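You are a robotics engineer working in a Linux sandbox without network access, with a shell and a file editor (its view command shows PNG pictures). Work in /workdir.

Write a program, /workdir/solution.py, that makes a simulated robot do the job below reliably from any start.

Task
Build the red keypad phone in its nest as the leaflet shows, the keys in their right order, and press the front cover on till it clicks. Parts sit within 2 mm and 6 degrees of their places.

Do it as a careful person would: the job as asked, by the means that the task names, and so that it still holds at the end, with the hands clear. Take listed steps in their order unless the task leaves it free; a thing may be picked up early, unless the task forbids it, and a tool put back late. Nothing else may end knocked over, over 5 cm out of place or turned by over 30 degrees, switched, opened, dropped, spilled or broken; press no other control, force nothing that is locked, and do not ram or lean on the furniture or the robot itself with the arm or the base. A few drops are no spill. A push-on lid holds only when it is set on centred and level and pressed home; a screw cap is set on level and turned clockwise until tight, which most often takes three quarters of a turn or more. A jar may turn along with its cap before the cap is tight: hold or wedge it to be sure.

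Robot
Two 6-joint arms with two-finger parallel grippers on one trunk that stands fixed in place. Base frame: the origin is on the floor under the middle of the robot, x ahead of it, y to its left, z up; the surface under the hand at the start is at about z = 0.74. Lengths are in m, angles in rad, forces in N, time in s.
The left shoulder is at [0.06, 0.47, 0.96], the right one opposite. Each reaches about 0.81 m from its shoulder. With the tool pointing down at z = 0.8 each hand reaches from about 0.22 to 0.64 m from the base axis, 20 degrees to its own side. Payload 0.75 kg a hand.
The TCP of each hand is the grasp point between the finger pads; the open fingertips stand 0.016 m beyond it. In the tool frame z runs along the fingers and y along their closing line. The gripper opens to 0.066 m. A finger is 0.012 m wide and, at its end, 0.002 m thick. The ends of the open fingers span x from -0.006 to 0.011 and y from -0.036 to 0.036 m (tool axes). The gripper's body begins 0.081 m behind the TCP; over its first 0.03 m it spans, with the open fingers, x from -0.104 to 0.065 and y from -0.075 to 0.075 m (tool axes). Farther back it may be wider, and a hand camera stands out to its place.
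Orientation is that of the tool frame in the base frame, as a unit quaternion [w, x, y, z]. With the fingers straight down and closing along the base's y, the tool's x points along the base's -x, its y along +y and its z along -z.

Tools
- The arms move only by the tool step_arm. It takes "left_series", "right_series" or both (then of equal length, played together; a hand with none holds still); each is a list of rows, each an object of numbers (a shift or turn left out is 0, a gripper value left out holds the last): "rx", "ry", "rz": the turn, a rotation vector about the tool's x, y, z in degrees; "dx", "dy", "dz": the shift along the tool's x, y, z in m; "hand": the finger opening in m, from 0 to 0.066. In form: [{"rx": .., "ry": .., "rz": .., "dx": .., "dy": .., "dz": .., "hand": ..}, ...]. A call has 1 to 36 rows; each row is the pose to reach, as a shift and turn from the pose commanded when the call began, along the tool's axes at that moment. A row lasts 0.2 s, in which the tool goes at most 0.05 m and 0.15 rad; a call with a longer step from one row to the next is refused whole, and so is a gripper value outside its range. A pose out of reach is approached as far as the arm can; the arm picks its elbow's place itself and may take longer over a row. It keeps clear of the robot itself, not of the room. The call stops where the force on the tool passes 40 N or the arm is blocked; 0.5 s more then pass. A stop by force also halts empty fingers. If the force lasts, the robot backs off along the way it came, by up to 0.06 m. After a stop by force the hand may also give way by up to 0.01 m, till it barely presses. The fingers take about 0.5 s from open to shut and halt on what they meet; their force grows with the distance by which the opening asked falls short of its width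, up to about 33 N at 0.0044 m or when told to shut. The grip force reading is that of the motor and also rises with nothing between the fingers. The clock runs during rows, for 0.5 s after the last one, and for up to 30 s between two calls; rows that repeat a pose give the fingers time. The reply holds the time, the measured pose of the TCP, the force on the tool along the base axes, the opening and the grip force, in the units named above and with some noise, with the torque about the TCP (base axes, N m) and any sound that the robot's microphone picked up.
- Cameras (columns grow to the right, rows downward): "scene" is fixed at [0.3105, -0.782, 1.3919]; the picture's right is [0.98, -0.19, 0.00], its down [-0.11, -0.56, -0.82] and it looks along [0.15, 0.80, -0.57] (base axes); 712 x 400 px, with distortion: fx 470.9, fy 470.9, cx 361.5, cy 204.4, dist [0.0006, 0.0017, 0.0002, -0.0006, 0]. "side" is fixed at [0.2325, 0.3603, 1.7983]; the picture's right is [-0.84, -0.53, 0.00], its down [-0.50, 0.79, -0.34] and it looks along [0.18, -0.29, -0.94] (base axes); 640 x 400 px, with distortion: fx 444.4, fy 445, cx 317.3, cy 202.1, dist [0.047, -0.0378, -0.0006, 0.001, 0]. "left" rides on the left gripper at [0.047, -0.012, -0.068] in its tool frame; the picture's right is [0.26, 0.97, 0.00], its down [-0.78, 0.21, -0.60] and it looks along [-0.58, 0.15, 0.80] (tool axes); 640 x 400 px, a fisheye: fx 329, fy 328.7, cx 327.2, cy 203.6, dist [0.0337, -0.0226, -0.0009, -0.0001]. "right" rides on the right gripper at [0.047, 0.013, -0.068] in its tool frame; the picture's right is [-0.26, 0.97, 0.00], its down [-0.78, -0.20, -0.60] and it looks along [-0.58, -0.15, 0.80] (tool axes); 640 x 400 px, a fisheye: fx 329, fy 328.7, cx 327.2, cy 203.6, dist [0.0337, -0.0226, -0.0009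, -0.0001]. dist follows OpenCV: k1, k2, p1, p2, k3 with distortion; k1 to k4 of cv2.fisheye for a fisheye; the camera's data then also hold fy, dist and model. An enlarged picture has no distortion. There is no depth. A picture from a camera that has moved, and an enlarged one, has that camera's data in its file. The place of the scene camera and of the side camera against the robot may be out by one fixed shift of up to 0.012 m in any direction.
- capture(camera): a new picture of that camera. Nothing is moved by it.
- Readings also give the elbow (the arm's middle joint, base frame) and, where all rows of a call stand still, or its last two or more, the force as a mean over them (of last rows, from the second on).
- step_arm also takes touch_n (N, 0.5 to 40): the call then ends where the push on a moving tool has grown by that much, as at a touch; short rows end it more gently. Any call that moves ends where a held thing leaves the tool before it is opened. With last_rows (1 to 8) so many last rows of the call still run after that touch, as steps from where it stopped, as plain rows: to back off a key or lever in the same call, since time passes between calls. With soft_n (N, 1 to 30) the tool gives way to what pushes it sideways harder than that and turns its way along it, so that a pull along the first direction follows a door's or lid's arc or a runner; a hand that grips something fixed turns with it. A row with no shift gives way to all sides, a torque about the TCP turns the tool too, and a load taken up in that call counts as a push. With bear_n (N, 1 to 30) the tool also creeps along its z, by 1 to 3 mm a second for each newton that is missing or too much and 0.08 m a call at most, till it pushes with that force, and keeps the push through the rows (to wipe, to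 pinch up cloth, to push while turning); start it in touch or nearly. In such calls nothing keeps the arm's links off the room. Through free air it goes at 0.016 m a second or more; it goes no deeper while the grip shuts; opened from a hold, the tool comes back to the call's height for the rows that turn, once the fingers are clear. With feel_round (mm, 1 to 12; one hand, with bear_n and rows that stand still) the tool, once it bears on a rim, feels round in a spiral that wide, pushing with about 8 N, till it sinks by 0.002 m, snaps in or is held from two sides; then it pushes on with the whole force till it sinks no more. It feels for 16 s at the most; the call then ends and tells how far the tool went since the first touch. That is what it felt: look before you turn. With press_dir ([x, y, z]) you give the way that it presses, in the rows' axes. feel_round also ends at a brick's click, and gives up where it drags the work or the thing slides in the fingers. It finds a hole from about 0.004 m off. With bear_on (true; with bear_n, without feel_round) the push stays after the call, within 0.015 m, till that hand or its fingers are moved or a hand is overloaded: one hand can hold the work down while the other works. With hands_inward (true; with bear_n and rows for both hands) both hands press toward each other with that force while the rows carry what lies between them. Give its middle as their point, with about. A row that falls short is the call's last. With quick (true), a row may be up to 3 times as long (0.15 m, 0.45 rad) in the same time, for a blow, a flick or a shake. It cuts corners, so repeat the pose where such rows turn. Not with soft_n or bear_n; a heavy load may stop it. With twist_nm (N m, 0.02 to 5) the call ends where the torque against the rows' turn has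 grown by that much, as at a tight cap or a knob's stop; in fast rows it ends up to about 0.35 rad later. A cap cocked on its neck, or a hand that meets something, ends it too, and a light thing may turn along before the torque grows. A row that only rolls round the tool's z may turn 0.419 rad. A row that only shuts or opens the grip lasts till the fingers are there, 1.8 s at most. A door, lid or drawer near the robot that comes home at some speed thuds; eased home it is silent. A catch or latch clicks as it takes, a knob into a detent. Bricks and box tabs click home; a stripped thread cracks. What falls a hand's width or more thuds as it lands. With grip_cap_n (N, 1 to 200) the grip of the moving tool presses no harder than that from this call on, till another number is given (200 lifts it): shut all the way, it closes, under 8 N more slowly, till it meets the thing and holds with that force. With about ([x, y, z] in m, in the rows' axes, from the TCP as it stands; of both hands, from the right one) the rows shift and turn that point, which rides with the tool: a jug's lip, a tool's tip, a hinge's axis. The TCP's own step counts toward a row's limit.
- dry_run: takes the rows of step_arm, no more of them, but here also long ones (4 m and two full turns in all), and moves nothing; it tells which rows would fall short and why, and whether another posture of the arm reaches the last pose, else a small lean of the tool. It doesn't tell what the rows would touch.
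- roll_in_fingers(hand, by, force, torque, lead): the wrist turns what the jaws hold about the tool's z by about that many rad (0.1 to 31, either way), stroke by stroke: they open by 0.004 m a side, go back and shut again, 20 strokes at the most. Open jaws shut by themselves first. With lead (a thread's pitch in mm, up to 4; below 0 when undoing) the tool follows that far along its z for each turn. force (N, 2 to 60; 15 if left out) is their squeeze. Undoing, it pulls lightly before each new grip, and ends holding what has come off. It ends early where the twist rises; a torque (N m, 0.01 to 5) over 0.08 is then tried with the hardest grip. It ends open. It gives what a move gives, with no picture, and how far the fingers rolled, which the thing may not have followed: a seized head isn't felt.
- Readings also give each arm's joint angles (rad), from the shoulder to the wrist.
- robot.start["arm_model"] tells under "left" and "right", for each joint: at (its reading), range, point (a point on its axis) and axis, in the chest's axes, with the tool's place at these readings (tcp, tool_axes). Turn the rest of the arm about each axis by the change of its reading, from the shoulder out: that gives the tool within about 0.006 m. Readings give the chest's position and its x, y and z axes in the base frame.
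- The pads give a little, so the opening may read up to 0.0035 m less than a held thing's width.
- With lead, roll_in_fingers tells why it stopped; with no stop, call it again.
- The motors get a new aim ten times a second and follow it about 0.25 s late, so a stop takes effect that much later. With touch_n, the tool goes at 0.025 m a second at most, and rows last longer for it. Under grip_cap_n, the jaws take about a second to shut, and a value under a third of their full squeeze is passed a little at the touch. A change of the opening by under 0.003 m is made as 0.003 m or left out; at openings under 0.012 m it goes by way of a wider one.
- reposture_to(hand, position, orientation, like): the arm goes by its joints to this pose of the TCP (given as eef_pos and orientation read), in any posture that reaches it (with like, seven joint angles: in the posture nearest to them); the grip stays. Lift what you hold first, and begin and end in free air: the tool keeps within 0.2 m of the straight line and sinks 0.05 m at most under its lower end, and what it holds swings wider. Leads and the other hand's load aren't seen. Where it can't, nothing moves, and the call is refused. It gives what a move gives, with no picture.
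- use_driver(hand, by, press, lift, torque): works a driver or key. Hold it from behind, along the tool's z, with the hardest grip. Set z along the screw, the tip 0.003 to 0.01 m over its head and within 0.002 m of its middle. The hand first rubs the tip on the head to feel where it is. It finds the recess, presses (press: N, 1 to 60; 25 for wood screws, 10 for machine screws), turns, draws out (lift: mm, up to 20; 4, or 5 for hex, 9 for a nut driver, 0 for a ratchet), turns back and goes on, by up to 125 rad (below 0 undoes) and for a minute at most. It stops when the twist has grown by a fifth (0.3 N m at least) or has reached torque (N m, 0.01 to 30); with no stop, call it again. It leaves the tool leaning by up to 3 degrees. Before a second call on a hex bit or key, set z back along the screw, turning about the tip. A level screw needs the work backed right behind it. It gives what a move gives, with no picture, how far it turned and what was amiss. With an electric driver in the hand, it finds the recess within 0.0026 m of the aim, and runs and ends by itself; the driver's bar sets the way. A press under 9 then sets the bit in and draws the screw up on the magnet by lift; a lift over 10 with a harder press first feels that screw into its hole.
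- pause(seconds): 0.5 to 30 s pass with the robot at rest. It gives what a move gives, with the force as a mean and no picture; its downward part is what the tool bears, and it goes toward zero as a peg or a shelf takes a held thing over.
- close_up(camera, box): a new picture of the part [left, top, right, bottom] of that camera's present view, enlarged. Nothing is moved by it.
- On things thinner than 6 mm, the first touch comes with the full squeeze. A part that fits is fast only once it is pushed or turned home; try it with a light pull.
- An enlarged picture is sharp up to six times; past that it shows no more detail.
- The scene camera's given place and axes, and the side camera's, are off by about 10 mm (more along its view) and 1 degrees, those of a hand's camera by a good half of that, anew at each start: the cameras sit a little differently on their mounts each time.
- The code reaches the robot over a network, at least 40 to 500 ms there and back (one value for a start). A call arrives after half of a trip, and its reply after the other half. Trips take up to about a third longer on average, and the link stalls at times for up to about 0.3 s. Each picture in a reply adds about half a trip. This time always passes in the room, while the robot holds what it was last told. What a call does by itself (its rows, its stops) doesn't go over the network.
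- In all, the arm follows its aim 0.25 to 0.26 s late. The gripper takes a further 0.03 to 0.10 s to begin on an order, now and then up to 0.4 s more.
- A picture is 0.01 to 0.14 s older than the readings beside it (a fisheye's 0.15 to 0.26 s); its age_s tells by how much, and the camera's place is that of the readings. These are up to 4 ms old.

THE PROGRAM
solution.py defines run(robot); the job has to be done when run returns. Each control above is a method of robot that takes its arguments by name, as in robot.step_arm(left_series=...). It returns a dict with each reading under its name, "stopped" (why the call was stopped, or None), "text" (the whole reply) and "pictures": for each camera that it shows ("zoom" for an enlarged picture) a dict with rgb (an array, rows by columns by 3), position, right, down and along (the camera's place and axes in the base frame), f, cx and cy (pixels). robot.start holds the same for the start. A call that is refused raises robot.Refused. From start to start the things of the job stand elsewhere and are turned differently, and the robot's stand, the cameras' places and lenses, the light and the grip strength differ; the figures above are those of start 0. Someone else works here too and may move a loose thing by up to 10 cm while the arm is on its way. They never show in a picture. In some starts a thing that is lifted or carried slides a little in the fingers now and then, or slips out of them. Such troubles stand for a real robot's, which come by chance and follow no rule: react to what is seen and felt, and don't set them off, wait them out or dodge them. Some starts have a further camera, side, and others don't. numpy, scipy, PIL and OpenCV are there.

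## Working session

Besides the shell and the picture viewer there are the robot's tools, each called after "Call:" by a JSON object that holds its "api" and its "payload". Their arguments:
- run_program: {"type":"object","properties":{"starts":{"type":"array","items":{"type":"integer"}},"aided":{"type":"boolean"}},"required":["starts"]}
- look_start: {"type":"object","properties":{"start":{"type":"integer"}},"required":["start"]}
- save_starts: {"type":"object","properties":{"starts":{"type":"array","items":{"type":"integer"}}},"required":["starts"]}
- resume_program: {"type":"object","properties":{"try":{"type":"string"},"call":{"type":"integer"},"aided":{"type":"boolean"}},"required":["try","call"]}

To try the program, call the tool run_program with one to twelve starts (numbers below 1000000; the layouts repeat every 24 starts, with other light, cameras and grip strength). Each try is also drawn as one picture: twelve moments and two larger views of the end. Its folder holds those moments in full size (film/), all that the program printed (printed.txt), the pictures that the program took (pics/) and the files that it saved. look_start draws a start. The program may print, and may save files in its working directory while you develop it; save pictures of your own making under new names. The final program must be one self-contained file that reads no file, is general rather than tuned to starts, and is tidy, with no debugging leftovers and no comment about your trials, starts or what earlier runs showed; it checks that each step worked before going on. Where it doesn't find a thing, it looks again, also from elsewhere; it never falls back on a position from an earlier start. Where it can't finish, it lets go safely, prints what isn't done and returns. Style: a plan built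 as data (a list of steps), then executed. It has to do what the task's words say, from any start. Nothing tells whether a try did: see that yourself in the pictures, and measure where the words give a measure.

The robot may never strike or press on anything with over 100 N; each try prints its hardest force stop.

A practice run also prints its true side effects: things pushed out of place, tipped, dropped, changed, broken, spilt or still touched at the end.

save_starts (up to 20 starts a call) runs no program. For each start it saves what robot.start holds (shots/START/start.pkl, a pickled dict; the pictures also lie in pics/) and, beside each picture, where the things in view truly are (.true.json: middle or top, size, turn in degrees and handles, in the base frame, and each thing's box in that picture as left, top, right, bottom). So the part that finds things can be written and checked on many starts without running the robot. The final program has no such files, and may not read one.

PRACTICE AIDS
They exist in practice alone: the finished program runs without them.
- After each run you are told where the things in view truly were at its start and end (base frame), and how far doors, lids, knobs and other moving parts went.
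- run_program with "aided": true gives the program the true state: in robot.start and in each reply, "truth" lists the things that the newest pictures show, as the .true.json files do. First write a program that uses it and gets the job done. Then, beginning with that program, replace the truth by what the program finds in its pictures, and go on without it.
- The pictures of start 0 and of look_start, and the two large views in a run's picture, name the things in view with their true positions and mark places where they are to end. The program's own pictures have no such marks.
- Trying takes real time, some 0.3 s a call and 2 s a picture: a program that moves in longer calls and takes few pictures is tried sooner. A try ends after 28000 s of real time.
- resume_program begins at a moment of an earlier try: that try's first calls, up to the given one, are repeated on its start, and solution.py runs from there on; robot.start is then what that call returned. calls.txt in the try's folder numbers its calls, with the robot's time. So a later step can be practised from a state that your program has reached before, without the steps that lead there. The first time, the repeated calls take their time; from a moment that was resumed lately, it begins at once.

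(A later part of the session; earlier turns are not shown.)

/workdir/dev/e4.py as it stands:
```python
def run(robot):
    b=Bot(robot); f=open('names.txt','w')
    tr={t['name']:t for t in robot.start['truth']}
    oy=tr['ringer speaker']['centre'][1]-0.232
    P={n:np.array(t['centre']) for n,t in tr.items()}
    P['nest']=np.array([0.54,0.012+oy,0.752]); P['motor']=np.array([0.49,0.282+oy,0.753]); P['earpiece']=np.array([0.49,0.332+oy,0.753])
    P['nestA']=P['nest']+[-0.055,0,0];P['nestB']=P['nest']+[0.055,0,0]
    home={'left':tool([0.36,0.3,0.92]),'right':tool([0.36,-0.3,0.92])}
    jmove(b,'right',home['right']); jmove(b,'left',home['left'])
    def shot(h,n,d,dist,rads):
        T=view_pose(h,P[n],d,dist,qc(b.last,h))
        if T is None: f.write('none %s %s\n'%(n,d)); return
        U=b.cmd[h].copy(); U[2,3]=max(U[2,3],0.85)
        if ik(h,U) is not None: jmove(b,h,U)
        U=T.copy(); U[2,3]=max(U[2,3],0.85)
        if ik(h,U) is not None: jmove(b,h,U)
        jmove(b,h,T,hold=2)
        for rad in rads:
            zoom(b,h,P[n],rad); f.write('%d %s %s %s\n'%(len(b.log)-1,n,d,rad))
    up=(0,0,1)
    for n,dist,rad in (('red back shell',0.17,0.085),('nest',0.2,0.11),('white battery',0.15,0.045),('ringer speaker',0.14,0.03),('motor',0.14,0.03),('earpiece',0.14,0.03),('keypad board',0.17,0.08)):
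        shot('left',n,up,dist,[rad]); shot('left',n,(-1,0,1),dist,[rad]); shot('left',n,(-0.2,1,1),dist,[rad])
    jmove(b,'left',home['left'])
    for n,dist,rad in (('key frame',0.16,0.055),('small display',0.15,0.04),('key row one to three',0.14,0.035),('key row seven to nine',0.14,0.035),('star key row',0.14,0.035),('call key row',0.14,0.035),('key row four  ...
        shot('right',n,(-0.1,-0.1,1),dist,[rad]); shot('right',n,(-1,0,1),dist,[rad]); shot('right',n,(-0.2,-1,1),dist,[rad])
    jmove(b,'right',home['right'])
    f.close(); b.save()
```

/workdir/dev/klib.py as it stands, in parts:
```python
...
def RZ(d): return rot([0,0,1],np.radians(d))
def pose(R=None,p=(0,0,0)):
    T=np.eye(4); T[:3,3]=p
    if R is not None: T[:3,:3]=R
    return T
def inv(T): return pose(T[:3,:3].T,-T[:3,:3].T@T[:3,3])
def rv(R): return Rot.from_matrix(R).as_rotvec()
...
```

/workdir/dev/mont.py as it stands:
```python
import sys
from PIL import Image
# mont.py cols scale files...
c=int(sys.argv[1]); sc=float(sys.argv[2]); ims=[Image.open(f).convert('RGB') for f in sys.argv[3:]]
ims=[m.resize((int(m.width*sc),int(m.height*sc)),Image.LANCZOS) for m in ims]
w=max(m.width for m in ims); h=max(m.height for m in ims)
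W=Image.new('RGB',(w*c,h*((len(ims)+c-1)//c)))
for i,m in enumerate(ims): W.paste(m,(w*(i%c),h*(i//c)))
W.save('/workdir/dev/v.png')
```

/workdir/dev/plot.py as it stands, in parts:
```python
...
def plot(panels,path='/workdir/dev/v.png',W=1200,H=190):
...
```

View /workdir/dev/v.png

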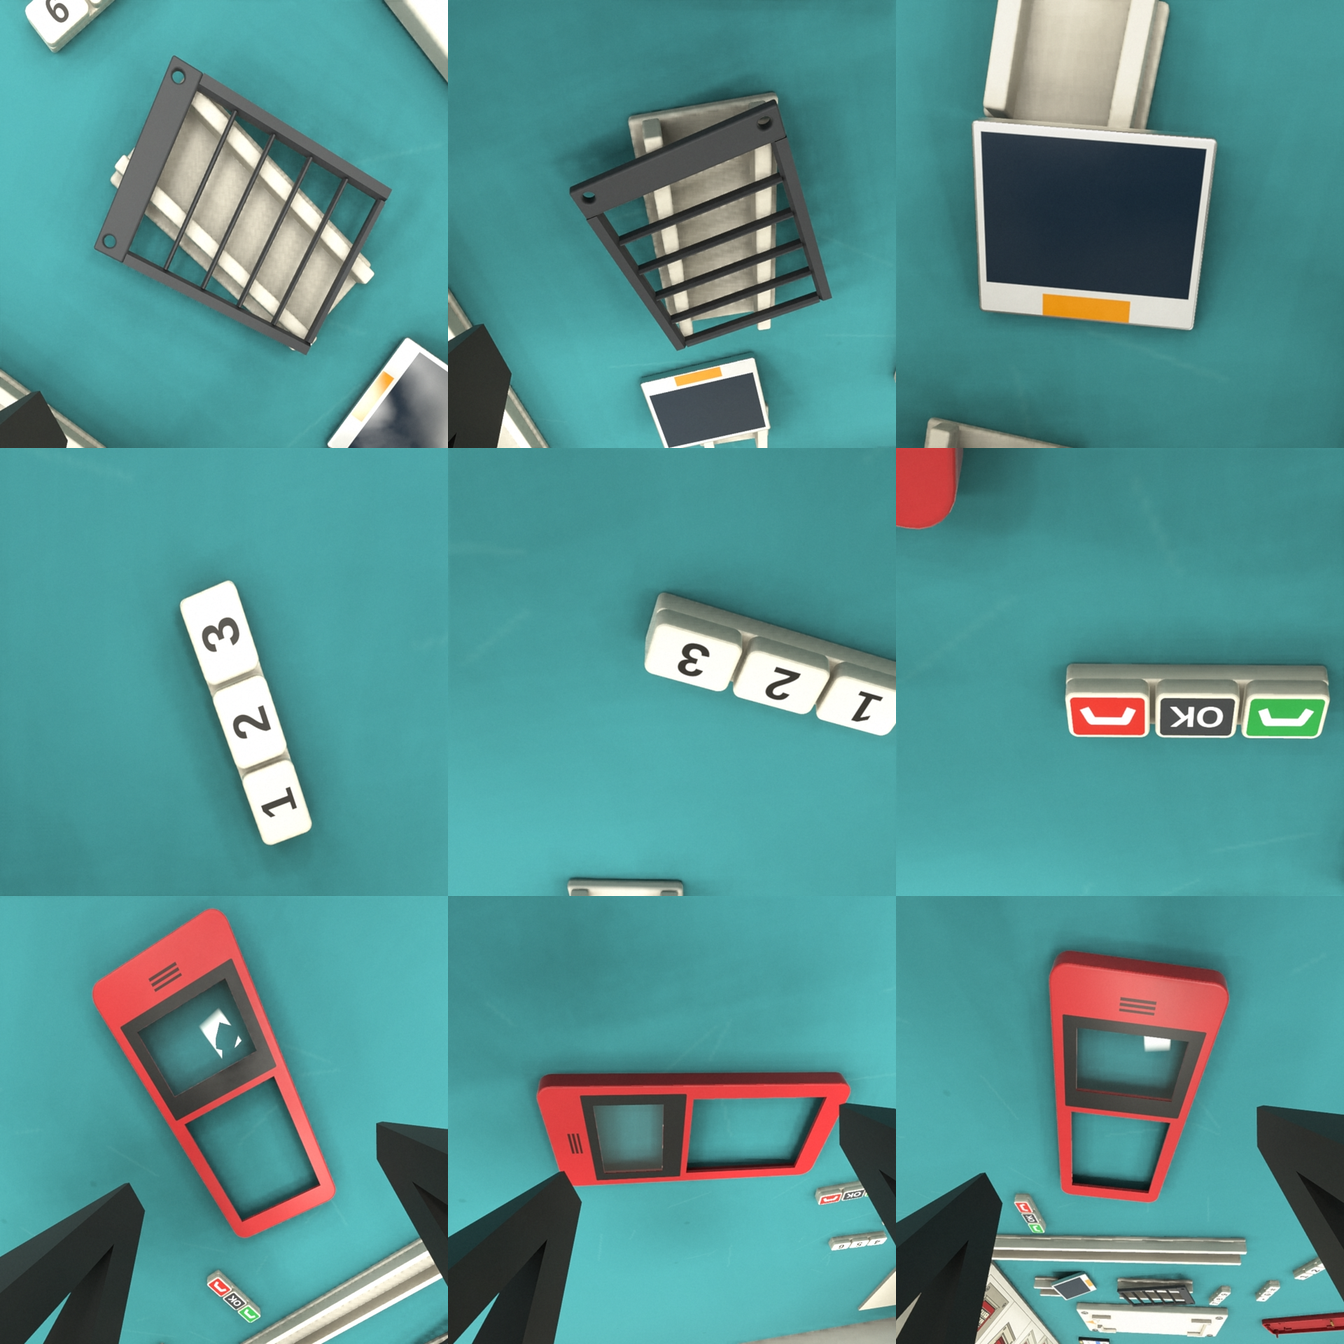

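```bash
cd /workdir
cat > dev/eng.py <<'E'
import numpy as np, cv2
from klib import *
cv2.setNumThreads(1)
COLOURS=dict(teal=(62,150,155),white=(228,226,212),dark=(52,52,54),red=(185,48,52),green=(52,120,72),blue=(62,105,200),yellow=(232,180,60),grey=(170,170,165),navy=(35,48,66))
def rect(w,l,x=0,y=0,r=0,n=4):
    if not r: return np.array([(x+a*w/2,y+b*l/2) for a,b in((1,1),(-1,1),(-1,-1),(1,-1))],float)
    return np.array([(x+a*(w/2-r)+r*np.cos(t),y+b*(l/2-r)+r*np.sin(t)) for k,(a,b) in enumerate(((1,1),(-1,1),(-1,-1),(1,-1))) for t in (k+np.arange(n+1)/n)*np.pi/2])
def span(x0,x1,y0,y1): return rect(abs(x1-x0),abs(y1-y0),(x0+x1)/2,(y0+y1)/2)
def disc(d,x=0,y=0,n=16):
    t=np.arange(n)*2*np.pi/n
    return np.c_[x+d/2*np.cos(t),y+d/2*np.sin(t)]
class Slab:
    def __init__(s,colour,z0,z1,outline,holes=(),top=None,shade=1.0,weight=1.0):
        loops=[np.asarray(outline,float)]+[np.asarray(h,float)[::-1] for h in holes]
        tops=loops if top is None else [np.asarray(top,float)]
        s.colour=colour; s.rgb=np.array(COLOURS[colour],float)*shade; s.z0=z0/1e3; s.z1=z1/1e3; s.weight=weight
        s.lo=np.vstack([np.c_[l,np.full(len(l),z0)] for l in loops])/1e3
        s.hi=np.vstack([np.c_[l,np.full(len(l),z1)] for l in tops])/1e3
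        ends=np.cumsum([len(l) for l in loops]); s.cuts=ends[:-1]
        s.next=np.concatenate([np.roll(np.arange(e-len(l),e),-1) for e,l in zip(ends,loops)])
        n=np.cross(s.lo[s.next]-s.lo,s.hi-s.lo); s.normal=n/(np.linalg.norm(n,axis=1,keepdims=True)+1e-15)
class Pic:
    def __init__(s,p):
        s.rgb=np.asarray(p['rgb']); s.f=p['f']; s.c=np.array([p['cx'],p['cy']],float); s.h,s.w=s.rgb.shape[:2]
        s.read=pose(Rot.from_matrix(np.array([p['right'],p['down'],p['along']]).T).as_matrix(),p['position']); s.T=s.read.copy(); s.cache={}
    def uv(s,V): return V[...,:2]/np.maximum(V[...,2:],0.004)*s.f+s.c
    def level(s,k):
        if k not in s.cache: s.cache[k]=cv2.GaussianBlur(s.rgb.astype(np.float32),(0,0),0.6*k)
        return s.cache[k]
def xf(T,P): return P@T[:3,:3].T+T[:3,3]
SS=2
def render(pic,scene):
    "scene: [(model, T_cam_model)] far to near -> face ids, colours, first id of each model"
    ids=np.zeros((pic.h*SS,pic.w*SS),np.uint16); lut=[np.array(COLOURS['teal'],float)]; first=[]
    def px(V): return np.round(np.clip(((pic.uv(V)+0.5)*SS-0.5),-30000,30000)*16).astype(np.int32)
    for model,T in scene:
        base=len(lut); first.append(base); eye=inv(T)[:3,3]; jobs=[]
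        levels=sorted({z for b in model for z in(b.z0,b.z1)})
        for i,b in enumerate(model):
            lut+=[b.rgb,b.rgb*0.62]; lo,hi=xf(T,b.lo),xf(T,b.hi)
            if min(lo[:,2].min(),hi[:,2].min())<0.004: continue
            a,c=px(lo),px(hi); both=np.vstack([a,c])
            if (both.max(0)<0).any() or (both.min(0)>(pic.w*SS*16,pic.h*SS*16)).any(): continue
            if eye[2]>b.z1: jobs.append((-abs(eye[2]-b.z1),0,i,np.split(c,b.cuts),base+2*i))
            elif eye[2]<b.z0 and b.z1>b.z0: jobs.append((-abs(eye[2]-b.z0),0,-i,np.split(a,b.cuts),base+2*i))
            if b.z1>b.z0:
                k=np.flatnonzero(((eye-b.lo)*b.normal).sum(1)>0); far=-np.linalg.norm(eye[:2]-b.lo[:,:2],axis=1).min()
                zs=[z for z in levels if b.z0<=z<=b.z1]; rings=[px(lo+(hi-lo)*(z-b.z0)/(b.z1-b.z0)) for z in zs]
                for j in range(len(zs)-1 if len(k) else 0):
                    q=np.stack([rings[j][k],rings[j][b.next[k]],rings[j+1][b.next[k]],rings[j+1][k]],1)
                    jobs.append((-abs(eye[2]-(zs[j]+zs[j+1])/2),far,i,q,base+2*i+1))
        for *_,polys,face in sorted(jobs,key=lambda j:j[:3]):
            if face%2==1: cv2.fillPoly(ids,polys,int(face),cv2.LINE_8,4)
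            else:
                for q in polys: cv2.fillConvexPoly(ids,q,int(face),cv2.LINE_8,4)
    return ids,np.array(lut,np.float32),first
def id_at(ids,uv):
    j=np.round((uv+0.5)*SS-0.5).astype(int)
    return ids[np.clip(j[...,1],0,ids.shape[0]-1),np.clip(j[...,0],0,ids.shape[1]-1)]
def edge_samples(pic,model,T,ids,base,spacing):
    A=np.vstack([r for b in model for r in(b.hi,b.lo)]); B=np.vstack([r[b.next] for b in model for r in(b.hi,b.lo)])
    slab=np.concatenate([np.full(2*len(b.hi),i) for i,b in enumerate(model)])
    eye=inv(T)[:3,3]
    use=np.concatenate([u for b in model for u in(np.full(len(b.hi),b.weight)*((eye[2]>b.z1)|(((eye-b.lo)*b.normal).sum(1)>0)),b.weight*(b.z1>b.z0)*((eye[2]<b.z0)|(((eye-b.lo)*b.normal).sum(1)>0)))])
    VA,VB=xf(T,A),xf(T,B); d=pic.uv(VB)-pic.uv(VA); L=np.linalg.norm(d,axis=1)
    cum=np.cumsum(np.minimum(L,1500)*(use>0)*(np.minimum(VA[:,2],VB[:,2])>0.01))
    at=np.arange(spacing/2,cum[-1],spacing); e=np.searchsorted(cum,at); t=1-(cum[e]-at)/np.minimum(L[e],1500)
    P=A[e]+(B[e]-A[e])*t[:,None]; uv=pic.uv(xf(T,P)); n=np.c_[d[e,1],-d[e,0]]/L[e,None]
    a,b=id_at(ids,uv+n*1.0).astype(int),id_at(ids,uv-n*1.0).astype(int); own=base+2*slab[e]
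    ok=(a!=b)&(((a-own)//2==0)|((b-own)//2==0))&(uv>4).all(1)&(uv<(pic.w-5,pic.h-5)).all(1)
    return P[ok],uv[ok],n[ok],use[e][ok],e[ok]
def match(pic,model,T,view,base,scale,reach,mask=None,spacing=None):
    "1-D searches across the model's edges; scale: px per step; reach: steps"
    ids,lut=view
    P,uv,n,w,e=edge_samples(pic,model,T,ids,base,spacing or 4+2*scale)
    if mask is not None and len(P):
        ok=np.all([mask[tuple(np.clip(np.round(uv+n*k*scale).astype(int),0,(pic.w-1,pic.h-1)).T[::-1])]==0 for k in(-3,0,3)],0); P,uv,n,w,e=P[ok],uv[ok],n[ok],w[ok],e[ok]
    if len(P)<3: return dict(P=P[:0],n=n[:0],c=w[:0],w=w[:0],e=e[:0],q=w[:0],uv=uv[:0],all=0.0,d=w[:0])
    half=5; s=np.arange(-4*(half+3),4*(half+3)+1)/4*scale
    t=lut[id_at(ids,uv[:,None]+n[:,None]*s[None,:,None])]
    t=cv2.GaussianBlur(t,(0,1),sigmaX=4*np.hypot(0.6,0.8/scale),sigmaY=0.01)[:,::4]
    t=(t[:,2:]-t[:,:-2])[:,2:-2]; g=np.exp(-0.5*(np.arange(-half,half+1)/2.2)**2).astype(np.float32)
    s=np.arange(-half-reach-1,half+reach+2)*scale; tang=np.c_[-n[:,1],n[:,0]]
    I=0
    for k in(-1.3,0,1.3):
        m=(uv[:,None]+n[:,None]*s[None,:,None]+tang[:,None]*k*scale).astype(np.float32)
        I=I+cv2.remap(pic.level(scale),m[...,0],m[...,1],cv2.INTER_LINEAR,borderMode=cv2.BORDER_REPLICATE)/3
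    G=np.lib.stride_tricks.sliding_window_view(I[:,2:]-I[:,:-2],2*half+1,axis=1)
    tt=np.einsum('nkc,nkc,k->n',t,t,g); dot=np.einsum('ndck,nkc->nd',G,t*g[None,:,None]); gg=np.einsum('ndck,ndck,k->nd',G,G,g)
    ncc=dot/np.sqrt((tt[:,None]+1e-6)*(gg+60+0.02*tt[:,None]))
    off=np.arange(-reach,reach+1); k=np.argmax((ncc-0.12*(off/reach)**2)[:,1:-1],1)+1; r=np.arange(len(P))
    a,b,c=ncc[r,k-1],ncc[r,k],ncc[r,k+1]; den=a-2*b+c
    d=(off[k]+np.clip(0.5*(a-c)/np.minimum(den,-1e-6),-1,1))*scale
    w=w*np.clip(np.sqrt(tt)/60,0,1)
    good=np.clip((b-0.45)/0.35,0,1)*(b>=np.maximum(a,c)-0.03)
    return dict(P=P,n=n,c=(n*uv).sum(1)+d,w=w*good,e=e,q=b,uv=uv,all=w.sum(),d=d)
def rows(pic,m,T):
    "residuals (px) and their derivative by a twist of the model in its own frame"
    V=xf(T,m['P']); n=m['n']; r=(n*pic.uv(V)).sum(1)-m['c']
    g=np.c_[n,-(n*V[:,:2]).sum(1)/V[:,2]]*(pic.f/V[:,2:])@T[:3,:3]
    return r,np.c_[g,np.cross(m['P'],g)]
def twist(x): return pose(Rot.from_rotvec(x[3:]).as_matrix(),x[:3])
def untwist(T): return np.r_[T[:3,3],rv(T[:3,:3])]
def fit1(pic,model,T,scales=(8,4,2,1,1),sig=(.02,.02,.02,.3,.3,.3),behind=(),mask=None):
    T0=T.copy(); L=np.diag(1/np.array(sig)**2)
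    for sc in scales:
        ids,lut,first=render(pic,list(behind)+[(model,T)])
        m=match(pic,model,T,(ids,lut),first[-1],sc,4,mask)
        if len(m['P'])<6: return T,m,0
        for it in range(6):
            r,J=rows(pic,m,T); s=sc*(2.0 if it<2 else 1.0 if it<4 else 0.6); w=m['w']/(1+(r/s)**2)**2/sc**2
            H=J.T@(J*w[:,None])+L; T=T@twist(-np.linalg.solve(H,J.T@(w*r)+L@untwist(inv(T0)@T)))
    r,J=rows(pic,m,T); m['r']=r; m['H']=H
    return T,m,(m['w']*np.exp(-0.5*(r/(1.0*sc))**2)).sum()/m['all']
def draw(pic,scene,alpha=0.0):
    ids,lut,_=render(pic,scene); im=cv2.resize(pic.rgb,None,fx=SS,fy=SS,interpolation=cv2.INTER_CUBIC)
    e=(ids!=np.roll(ids,1,0))|(ids!=np.roll(ids,1,1)); im=(im*(1-alpha)+lut[ids]*alpha).astype(np.uint8); im[e]=(255,0,255)
    return im
def load(path):
    import json
    p=json.load(open(path[:-4]+'.json')); p['rgb']=cv2.imread(path)[...,::-1].copy(); return Pic(p)
def save(im,path='/workdir/dev/v.png'): cv2.imwrite(path,np.ascontiguousarray(im[...,::-1]))
def rectify(pic,T,x0,x1,y0,y1,z,k,grid=5):
    X,Y=np.meshgrid(np.arange(x0,x1,1/k),np.arange(y1,y0,-1/k)); m=pic.uv(xf(T,np.stack([X,Y,0*X+z],-1)/1e3)).astype(np.float32)
    im=cv2.remap(pic.rgb,m[...,0],m[...,1],cv2.INTER_CUBIC)
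    if grid:
        o=im.copy()
        for x in range(int(np.ceil(x0/grid))*grid,int(x1),grid):
            u=int(round((x-x0)*k)); o[:,u]=(255,255,0); cv2.putText(im,str(x),(u+1,10),0,0.35,(255,255,0)); cv2.putText(o,str(x),(u+1,10),0,0.35,(255,255,0))
        for y in range(int(np.floor(y1/grid))*grid,int(y0),-grid):
            v=int(round((y1-y)*k)); o[v]=(255,255,0); cv2.putText(im,str(y),(0,v-1),0,0.35,(255,255,0)); cv2.putText(o,str(y),(0,v-1),0,0.35,(255,255,0))
        im=cv2.addWeighted(im,0.7,o,0.3,0)
    return im
E
cat > dev/models.py <<'E'
from eng import *
M={}
M['shell']=[Slab('red',0,1.5,rect(53,121,r=4),shade=0.8),Slab('red',0,9,rect(56,124,r=5.5),[rect(52.8,120.8,r=4)]),Slab('red',2,9,span(-6.5,6.5,62,66))]
M['cover']=[Slab('red',0,8,rect(56,124,r=5.5),[span(-21.5,21.5,-54,-1),span(-23,23,2,42)]),Slab('dark',6,8,span(-23,23,2,42),[span(-18,18,10,37)])]
M['battery']=[Slab('dark',0,5.5,rect(34,50,r=1.5)),Slab('white',5.5,5.5,span(-16.5,16.5,-24.5,18)),Slab('blue',5.5,5.5,span(-16.5,16.5,-10,-2))]
M['speaker']=[Slab('dark',0,5,rect(20,14,r=3)),Slab('white',5,5,rect(15,9,r=3))]
M['motor']=[Slab('grey',0,5,disc(10)),Slab('blue',5,5,disc(8))]
M['earpiece']=[Slab('dark',0,4,rect(14,6,r=1.3)),Slab('yellow',4,4,rect(13,5,r=1))]
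M['board']=[Slab('green',0,1.2,rect(50,118,r=4)),Slab('white',1.2,1.2,span(-22,22,-52,1))]
M['display']=[Slab('white',0,4,rect(42,34,r=0.6)),Slab('navy',4,4,span(-19.5,19.5,-11,15.5)),Slab('yellow',4,4,span(-8,8,-16.5,-12.5))]
M['frame']=[Slab('dark',0,3,rect(49,64),[span(-21,21,-23+10.5*i,-13.5+10.5*i) for i in range(5)])]
M['key']=[Slab('white',0,3.5,rect(41,9,r=1.5))]+[Slab('white',3.5,7,rect(13,9,x,0,r=1.5)) for x in(-14,0,14)]
M['nest']=[Slab('white',0,11,rect(100,170,r=2)),Slab('yellow',11,11,[(-8,68),(8,68),(0,81)])]
E
cat > dev/boot.py <<'E'
import sys,glob,json; sys.path.insert(0,'/workdir/dev')
from models import *
NAME={'red back shell':'shell','nest':'nest','white battery':'battery','ringer speaker':'speaker','motor':'motor','earpiece':'earpiece','keypad board':'board','key frame':'frame','small display':'display','red front cover':'cover'}
def items():
    out=[]
    for run in ('009_start12','009_start1'):
        d='/workdir/runs/'+run; tr={t['name']:t for t in pickle.load(open(d+'/start.pkl','rb'))['truth']}
        tr['nest']=dict(centre=[0.54,0.012,0.745],yaw=-90,size=[0,0,0.01],tilt=0); tr['motor']=tr['vibration motor']
        names=[l.split(' ',1)[1].split(' (')[0] for l in open(d+'/names.txt') if not l.startswith('none')]
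        for f,n in zip(sorted(glob.glob(d+'/pics/*_zoom.png')),names):
            t=tr[n]; out.append((f,n,NAME.get(n,'key'),pose(RZ(t['yaw']),np.array(t['centre'])-[0,0,t['size'][2]/2]),t['tilt']))
    return out
if __name__=='__main__':
    res={}; rng=np.random.default_rng(0)
    for f,n,k,W,tilt in items():
        if tilt: continue
        pic=load(f); best=[]
        for i in range(14):
            T=twist(np.r_[0,0,0,rng.normal(0,0.04,2),0])@inv(pic.T)@W
            T,m,q=fit1(pic,M[k],T,(16,10,6,3),(.02,.02,.01,.05,.05,.1)); best.append((q*min(1,m['all']/30),T))
        T=max(best,key=lambda b:b[0])[1]; T,m,q=fit1(pic,M[k],T,(3,2,2,1),(.02,.02,.02,.1,.1,.1))
        res[f]=(k,n,T,q); D=untwist(inv(pic.T)@W@inv(T))
        print(f[-22:-9],k,'%.2f'%q,np.round(D[:3]*1e3),np.round(np.degrees(D[3:]),1))
    pickle.dump(res,open('/workdir/dev/boot.pkl','wb'))
E
time python3 dev/boot.py | awk '{printf "%s   ", $0; if(NR%2==0) print ""}'
```

```text
rt12/pics/007 shell 0.81 [ -4.   8. -17.] [ 5.9  2.3 -5.4]   rt12/pics/012 shell 0.68 [ 2.  2. -9.] [ 5.   3.3 -6.1]   
rt12/pics/017 shell 0.65 [  1.  -5. -11.] [-2.5  4.1 -8. ]   rt12/pics/022 nest 0.89 [  0. -13. -11.] [-2.3  7.5 -1.1]   
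rt12/pics/028 nest 0.71 [-7.  6. -3.] [ 4.6 -0.4 -6.6]   rt12/pics/033 nest 0.64 [ 5.  5. -0.] [-5.6  1.4 -6.8]   
rt12/pics/038 battery 0.84 [-18. -13.  -4.] [-4.9  8.3 -2.1]   rt12/pics/044 battery 0.84 [ 8. -1. -6.] [ 2.3  1.7 -8.4]   
rt12/pics/049 battery 0.87 [  5.  -7. -14.] [-6.8  2.5 -5.1]   rt12/pics/054 speaker 0.93 [10. -1. -5.] [ 1.2 -5.3 -7.5]   
rt12/pics/059 speaker 0.68 [ 4. -2. -6.] [-0.1  3.5 -8.9]   rt12/pics/064 speaker 0.79 [  4.  -8. -12.] [-5.9  4.6 -6.5]   
rt12/pics/069 motor 0.72 [-5.  3. -5.] [ 0.2 -0.7  0.2]   rt12/pics/074 motor 0.57 [17.  8. -6.] [ 3.2 -2.1 -5.2]   
rt12/pics/079 motor 0.09 [-4. -1. -9.] [-4.7  4.6 -0.6]   rt12/pics/084 earpiece 0.91 [-3. -5.  0.] [-1.6  1.2 -7.2]   
rt12/pics/089 earpiece 0.18 [ -4.  -4. -11.] [-1.7  2.5 -0.2]   rt12/pics/094 earpiece 0.23 [-9. -2.  6.] [-1.7  8.1 -3.8]   
rt12/pics/099 board 0.52 [-19.  20.  10.] [ 7.5  9.2 -3.1]   rt12/pics/105 board 0.57 [  4. -13.   2.] [-2.8  3.  -9. ]   
rt12/pics/110 board 0.56 [ -3.  -7. -10.] [-4.5  6.8 -3.4]   rt12/pics/116 frame 0.45 [-4. 25. 22.] [ 9.7  0.8 -1.3]   
rt12/pics/120 frame 0.50 [-1.  9. 11.] [ 3.6 -3.  -2.5]   rt12/pics/125 frame 0.47 [-13. -12.   7.] [-3.1  4.   1.7]   
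rt12/pics/145 key 0.80 [-10.  -6.   3.] [-0.4  2.4  0.1]   rt12/pics/149 key 0.42 [-2.  8. 12.] [ 2.3 -0.3 -0.8]   
rt12/pics/154 key 0.71 [-6.  0.  2.] [-0.9  1.  -0.2]   rt12/pics/158 key 0.76 [  1. -13.   5.] [-2.   2.2 -0. ]   
rt12/pics/163 key 0.40 [-2.  8. 11.] [ 3.2  0.6 -1. ]   rt12/pics/167 key 0.83 [-9. -2.  2.] [-1.   1.8  0.5]   
rt12/pics/172 key 0.81 [-11.  -6.   4.] [-0.3  2.8 -1.2]   rt12/pics/176 key 0.38 [-2.  8. 10.] [ 3.1  0.7 -1.6]   
rt12/pics/181 key 0.84 [-10.  -2.   2.] [-0.9  2.1  0. ]   rt12/pics/185 key 0.73 [-0. -8.  6.] [-1.   1.1 -0.8]   
rt12/pics/190 key 0.57 [-8.  8.  6.] [ 3.9 -1.1 -1.4]   rt12/pics/194 key 0.56 [-7. -2.  3.] [-2.   1.6 -0.2]   
rt12/pics/199 key 0.78 [ 3. -9.  6.] [-2.7  1.1 -1.5]   rt12/pics/203 cover 0.33 [ 3.  6. 10.] [ 2.5  0.3 -1.9]   
rt12/pics/207 cover 0.50 [-4.  4.  7.] [ 2.1  0.7 -0.3]   rt12/pics/212 cover 0.33 [-7.  2.  8.] [-0.8  1.9 -0.1]   
art1/pics/007 shell 0.76 [-6.  5.  1.] [-0.8  3.  -1.7]   art1/pics/012 shell 0.70 [ 1. 12.  6.] [ 1.1  2.1 -2.6]   
art1/pics/017 shell 0.63 [4. 6. 1.] [-1.5  0.9 -3.2]   art1/pics/022 nest 0.89 [ 7. -5. -2.] [-2.   2.4 -1.4]   
art1/pics/028 nest 0.72 [-11.  16.   7.] [ 1.8  1.2 -2.2]   art1/pics/033 nest 0.56 [ 3. 15. 13.] [-1.2  0.3 -3.2]   
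art1/pics/038 battery 0.87 [-6.  1.  4.] [-2.5  2.9 -1.5]   art1/pics/044 battery 0.75 [4. 8. 5.] [ 1.1  1.4 -2.9]   
art1/pics/049 speaker 0.94 [1. 7. 2.] [ 0.9  0.7 -2.2]   art1/pics/054 speaker 0.64 [4. 4. 5.] [-0.5  1.4 -2.9]   
art1/pics/059 speaker 0.83 [2. 3. 2.] [-2.2  0.9 -3.3]   art1/pics/063 motor 0.71 [-2. 13.  0.] [ 2.1  0.7 -1.9]   
art1/pics/069 motor 0.56 [6. 9. 1.] [ 1.2  0.1 -0.7]   art1/pics/074 motor 0.51 [ 4.  7. -2.] [-1.2  0.4 -3. ]   
art1/pics/078 earpiece 0.92 [-4. -1.  3.] [-2.2  1.5 -3. ]   art1/pics/084 earpiece 0.77 [-2.  5.  6.] [-0.3  3.8 -2.5]   
art1/pics/089 earpiece 0.75 [5. 8. 1.] [-0.4  0.7 -4.4]   art1/pics/094 board 0.41 [-5. -4. 15.] [-3.6  2.1 -1.9]   
art1/pics/100 board 0.41 [ 8.  1. 14.] [ 0.3 -0.1 -3.5]   art1/pics/105 board 0.22 [-12.   9.  12.] [-0.   3.6  3.3]   
art1/pics/111 frame 0.43 [-16.  24.   9.] [10.3  4.6  4.4]   art1/pics/115 frame 0.53 [-0.  9. -6.] [3.1 0.2 3. ]   
art1/pics/120 frame 0.58 [ 2. -9.  0.] [-4.4 -1.7  1.5]   art1/pics/135 key 0.79 [ 4. -2. -7.] [-1.5 -0.2  1.9]   
art1/pics/140 key 0.63 [ 7. -0. -9.] [ 0.3 -2.   1.8]   art1/pics/144 key 0.67 [ 1.  4. -6.] [-0.3 -2.   1.5]   
art1/pics/149 key 0.80 [ 4. -3. -7.] [-2.5 -0.9  2.5]   art1/pics/153 key 0.63 [10.  1. -9.] [ 0.4 -3.2  2.1]   
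art1/pics/158 key 0.64 [ 2.  3. -7.] [-0.5 -2.8  1.8]   art1/pics/176 key 0.67 [-1. -1. -7.] [-0.7 -2.1  1.5]   
art1/pics/181 key 0.51 [-1. 11. -2.] [4.4 0.1 4.4]   art1/pics/186 key 0.45 [4. 9. 7.] [ 2.7 -2.8  0. ]   
art1/pics/190 key 0.66 [ 3.  3. -5.] [-0.2 -2.2  1.9]   art1/pics/195 key 0.60 [ 3.  1. -9.] [-0.8 -1.3  2.9]   
art1/pics/199 key 0.67 [ 5.  6. -8.] [ 0.7 -3.9  2. ]   art1/pics/203 cover 0.38 [ 7.  8. -4.] [ 0.6 -3.4  1.2]   
art1/pics/208 cover 0.33 [-3. -0. -4.] [-0.3  0.5  4. ]   art1/pics/212 cover 0.49 [ 4.  7. -8.] [ 1.1 -2.3  1.7]   
real	0m26.307s
user	0m25.508s
sys	0m0.629s
```

```bash
cd /workdir; cat > dev/rv.py <<'E'
import sys; sys.path.insert(0,'/workdir/dev')
from models import *
res=pickle.load(open('/workdir/dev/boot.pkl','rb'))
def R(run,n,*a,**k):
    f='/workdir/runs/009_start%d/pics/%03d_zoom.png'%(run,n); return rectify(load(f),res[f][2],*a,**k)
E
python3 - <<'E'
import sys; sys.path.insert(0,'/workdir/dev')
from rv import *
a=R(1,7,-31,31,-66,70,3,7.5); a=np.clip(a*1.5,0,255).astype(np.uint8)
b=R(1,94,-28,28,-66,70,1.2,7.5); c=R(12,203,-31,31,-66,70,8,7.5)
save(np.hstack([a,b,c]))
E
```

```text
(no output)
```

View /workdir/dev/v.png

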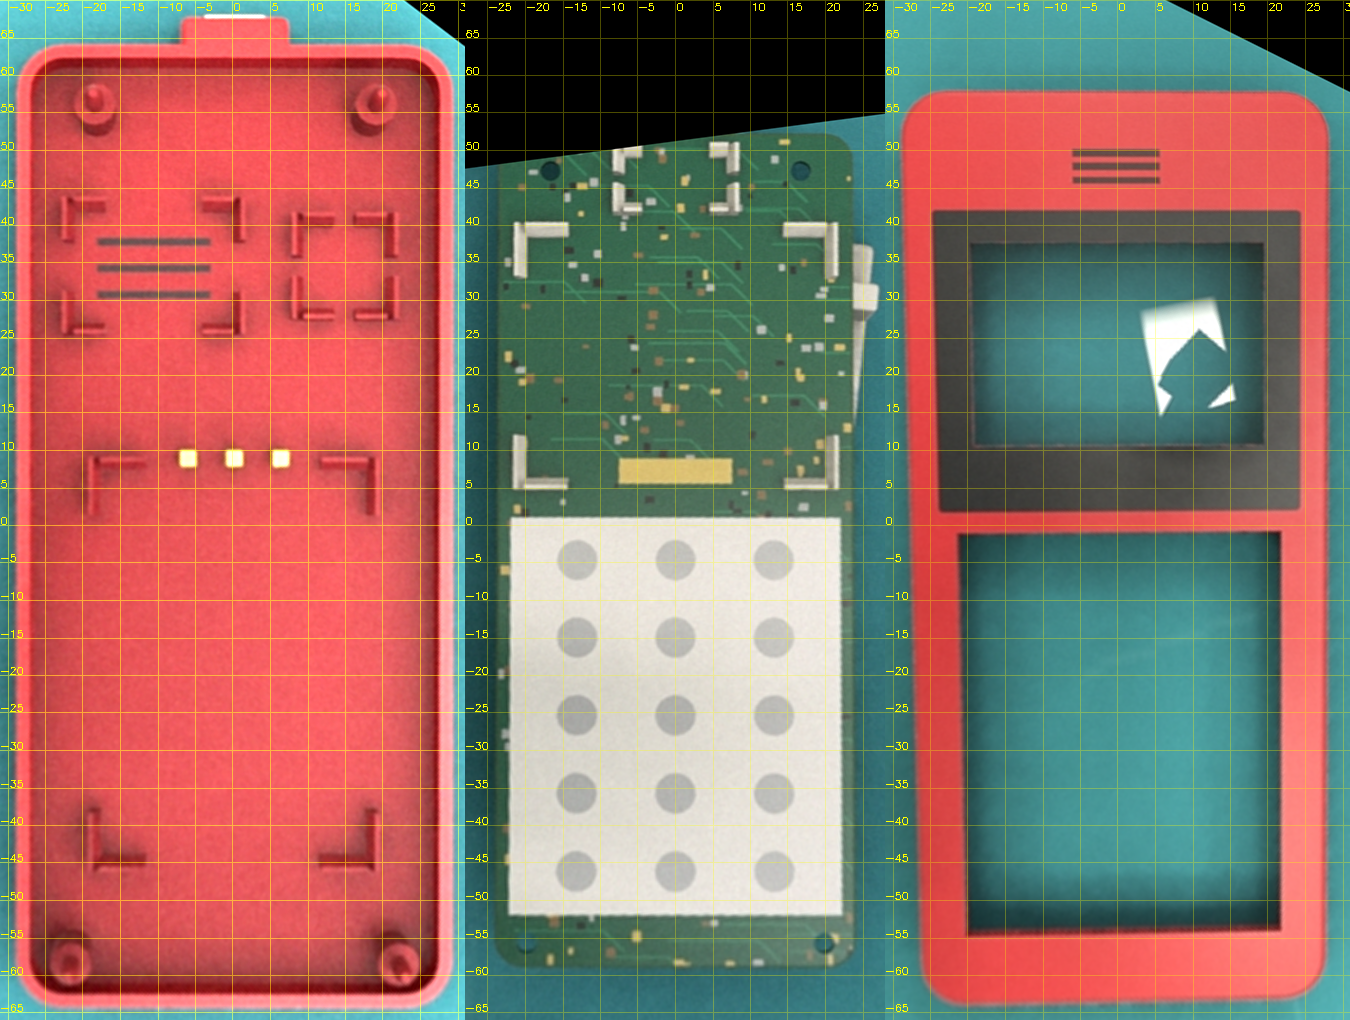

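```bash
cd /workdir; python3 - <<'E'
import sys; sys.path.insert(0,'/workdir/dev')
from rv import *
a=R(1,22,-52,52,-88,88,11,5.5)
b=R(12,116,-28,28,-36,36,3,7); c=R(12,38,-20,20,-27,27,5.5,8)
d=R(12,185,-23,23,-6,6,7,16,1000); e=[R(12,n,-23,23,-6,6,7,8,1000) for n in (145,199,158,172)]
W=np.zeros((1000,1340,3),np.uint8)
def put(m,x,y): W[y:y+m.shape[0],x:x+m.shape[1]]=m[:1000-y,:1340-x]
put(a,0,0);put(b,580,0);put(c,980,0);put(d,580,510)
for i,m in enumerate(e): put(m,580+370*(i%2),710+100*(i//2))
save(W)
E
```

```text
(no output)
```

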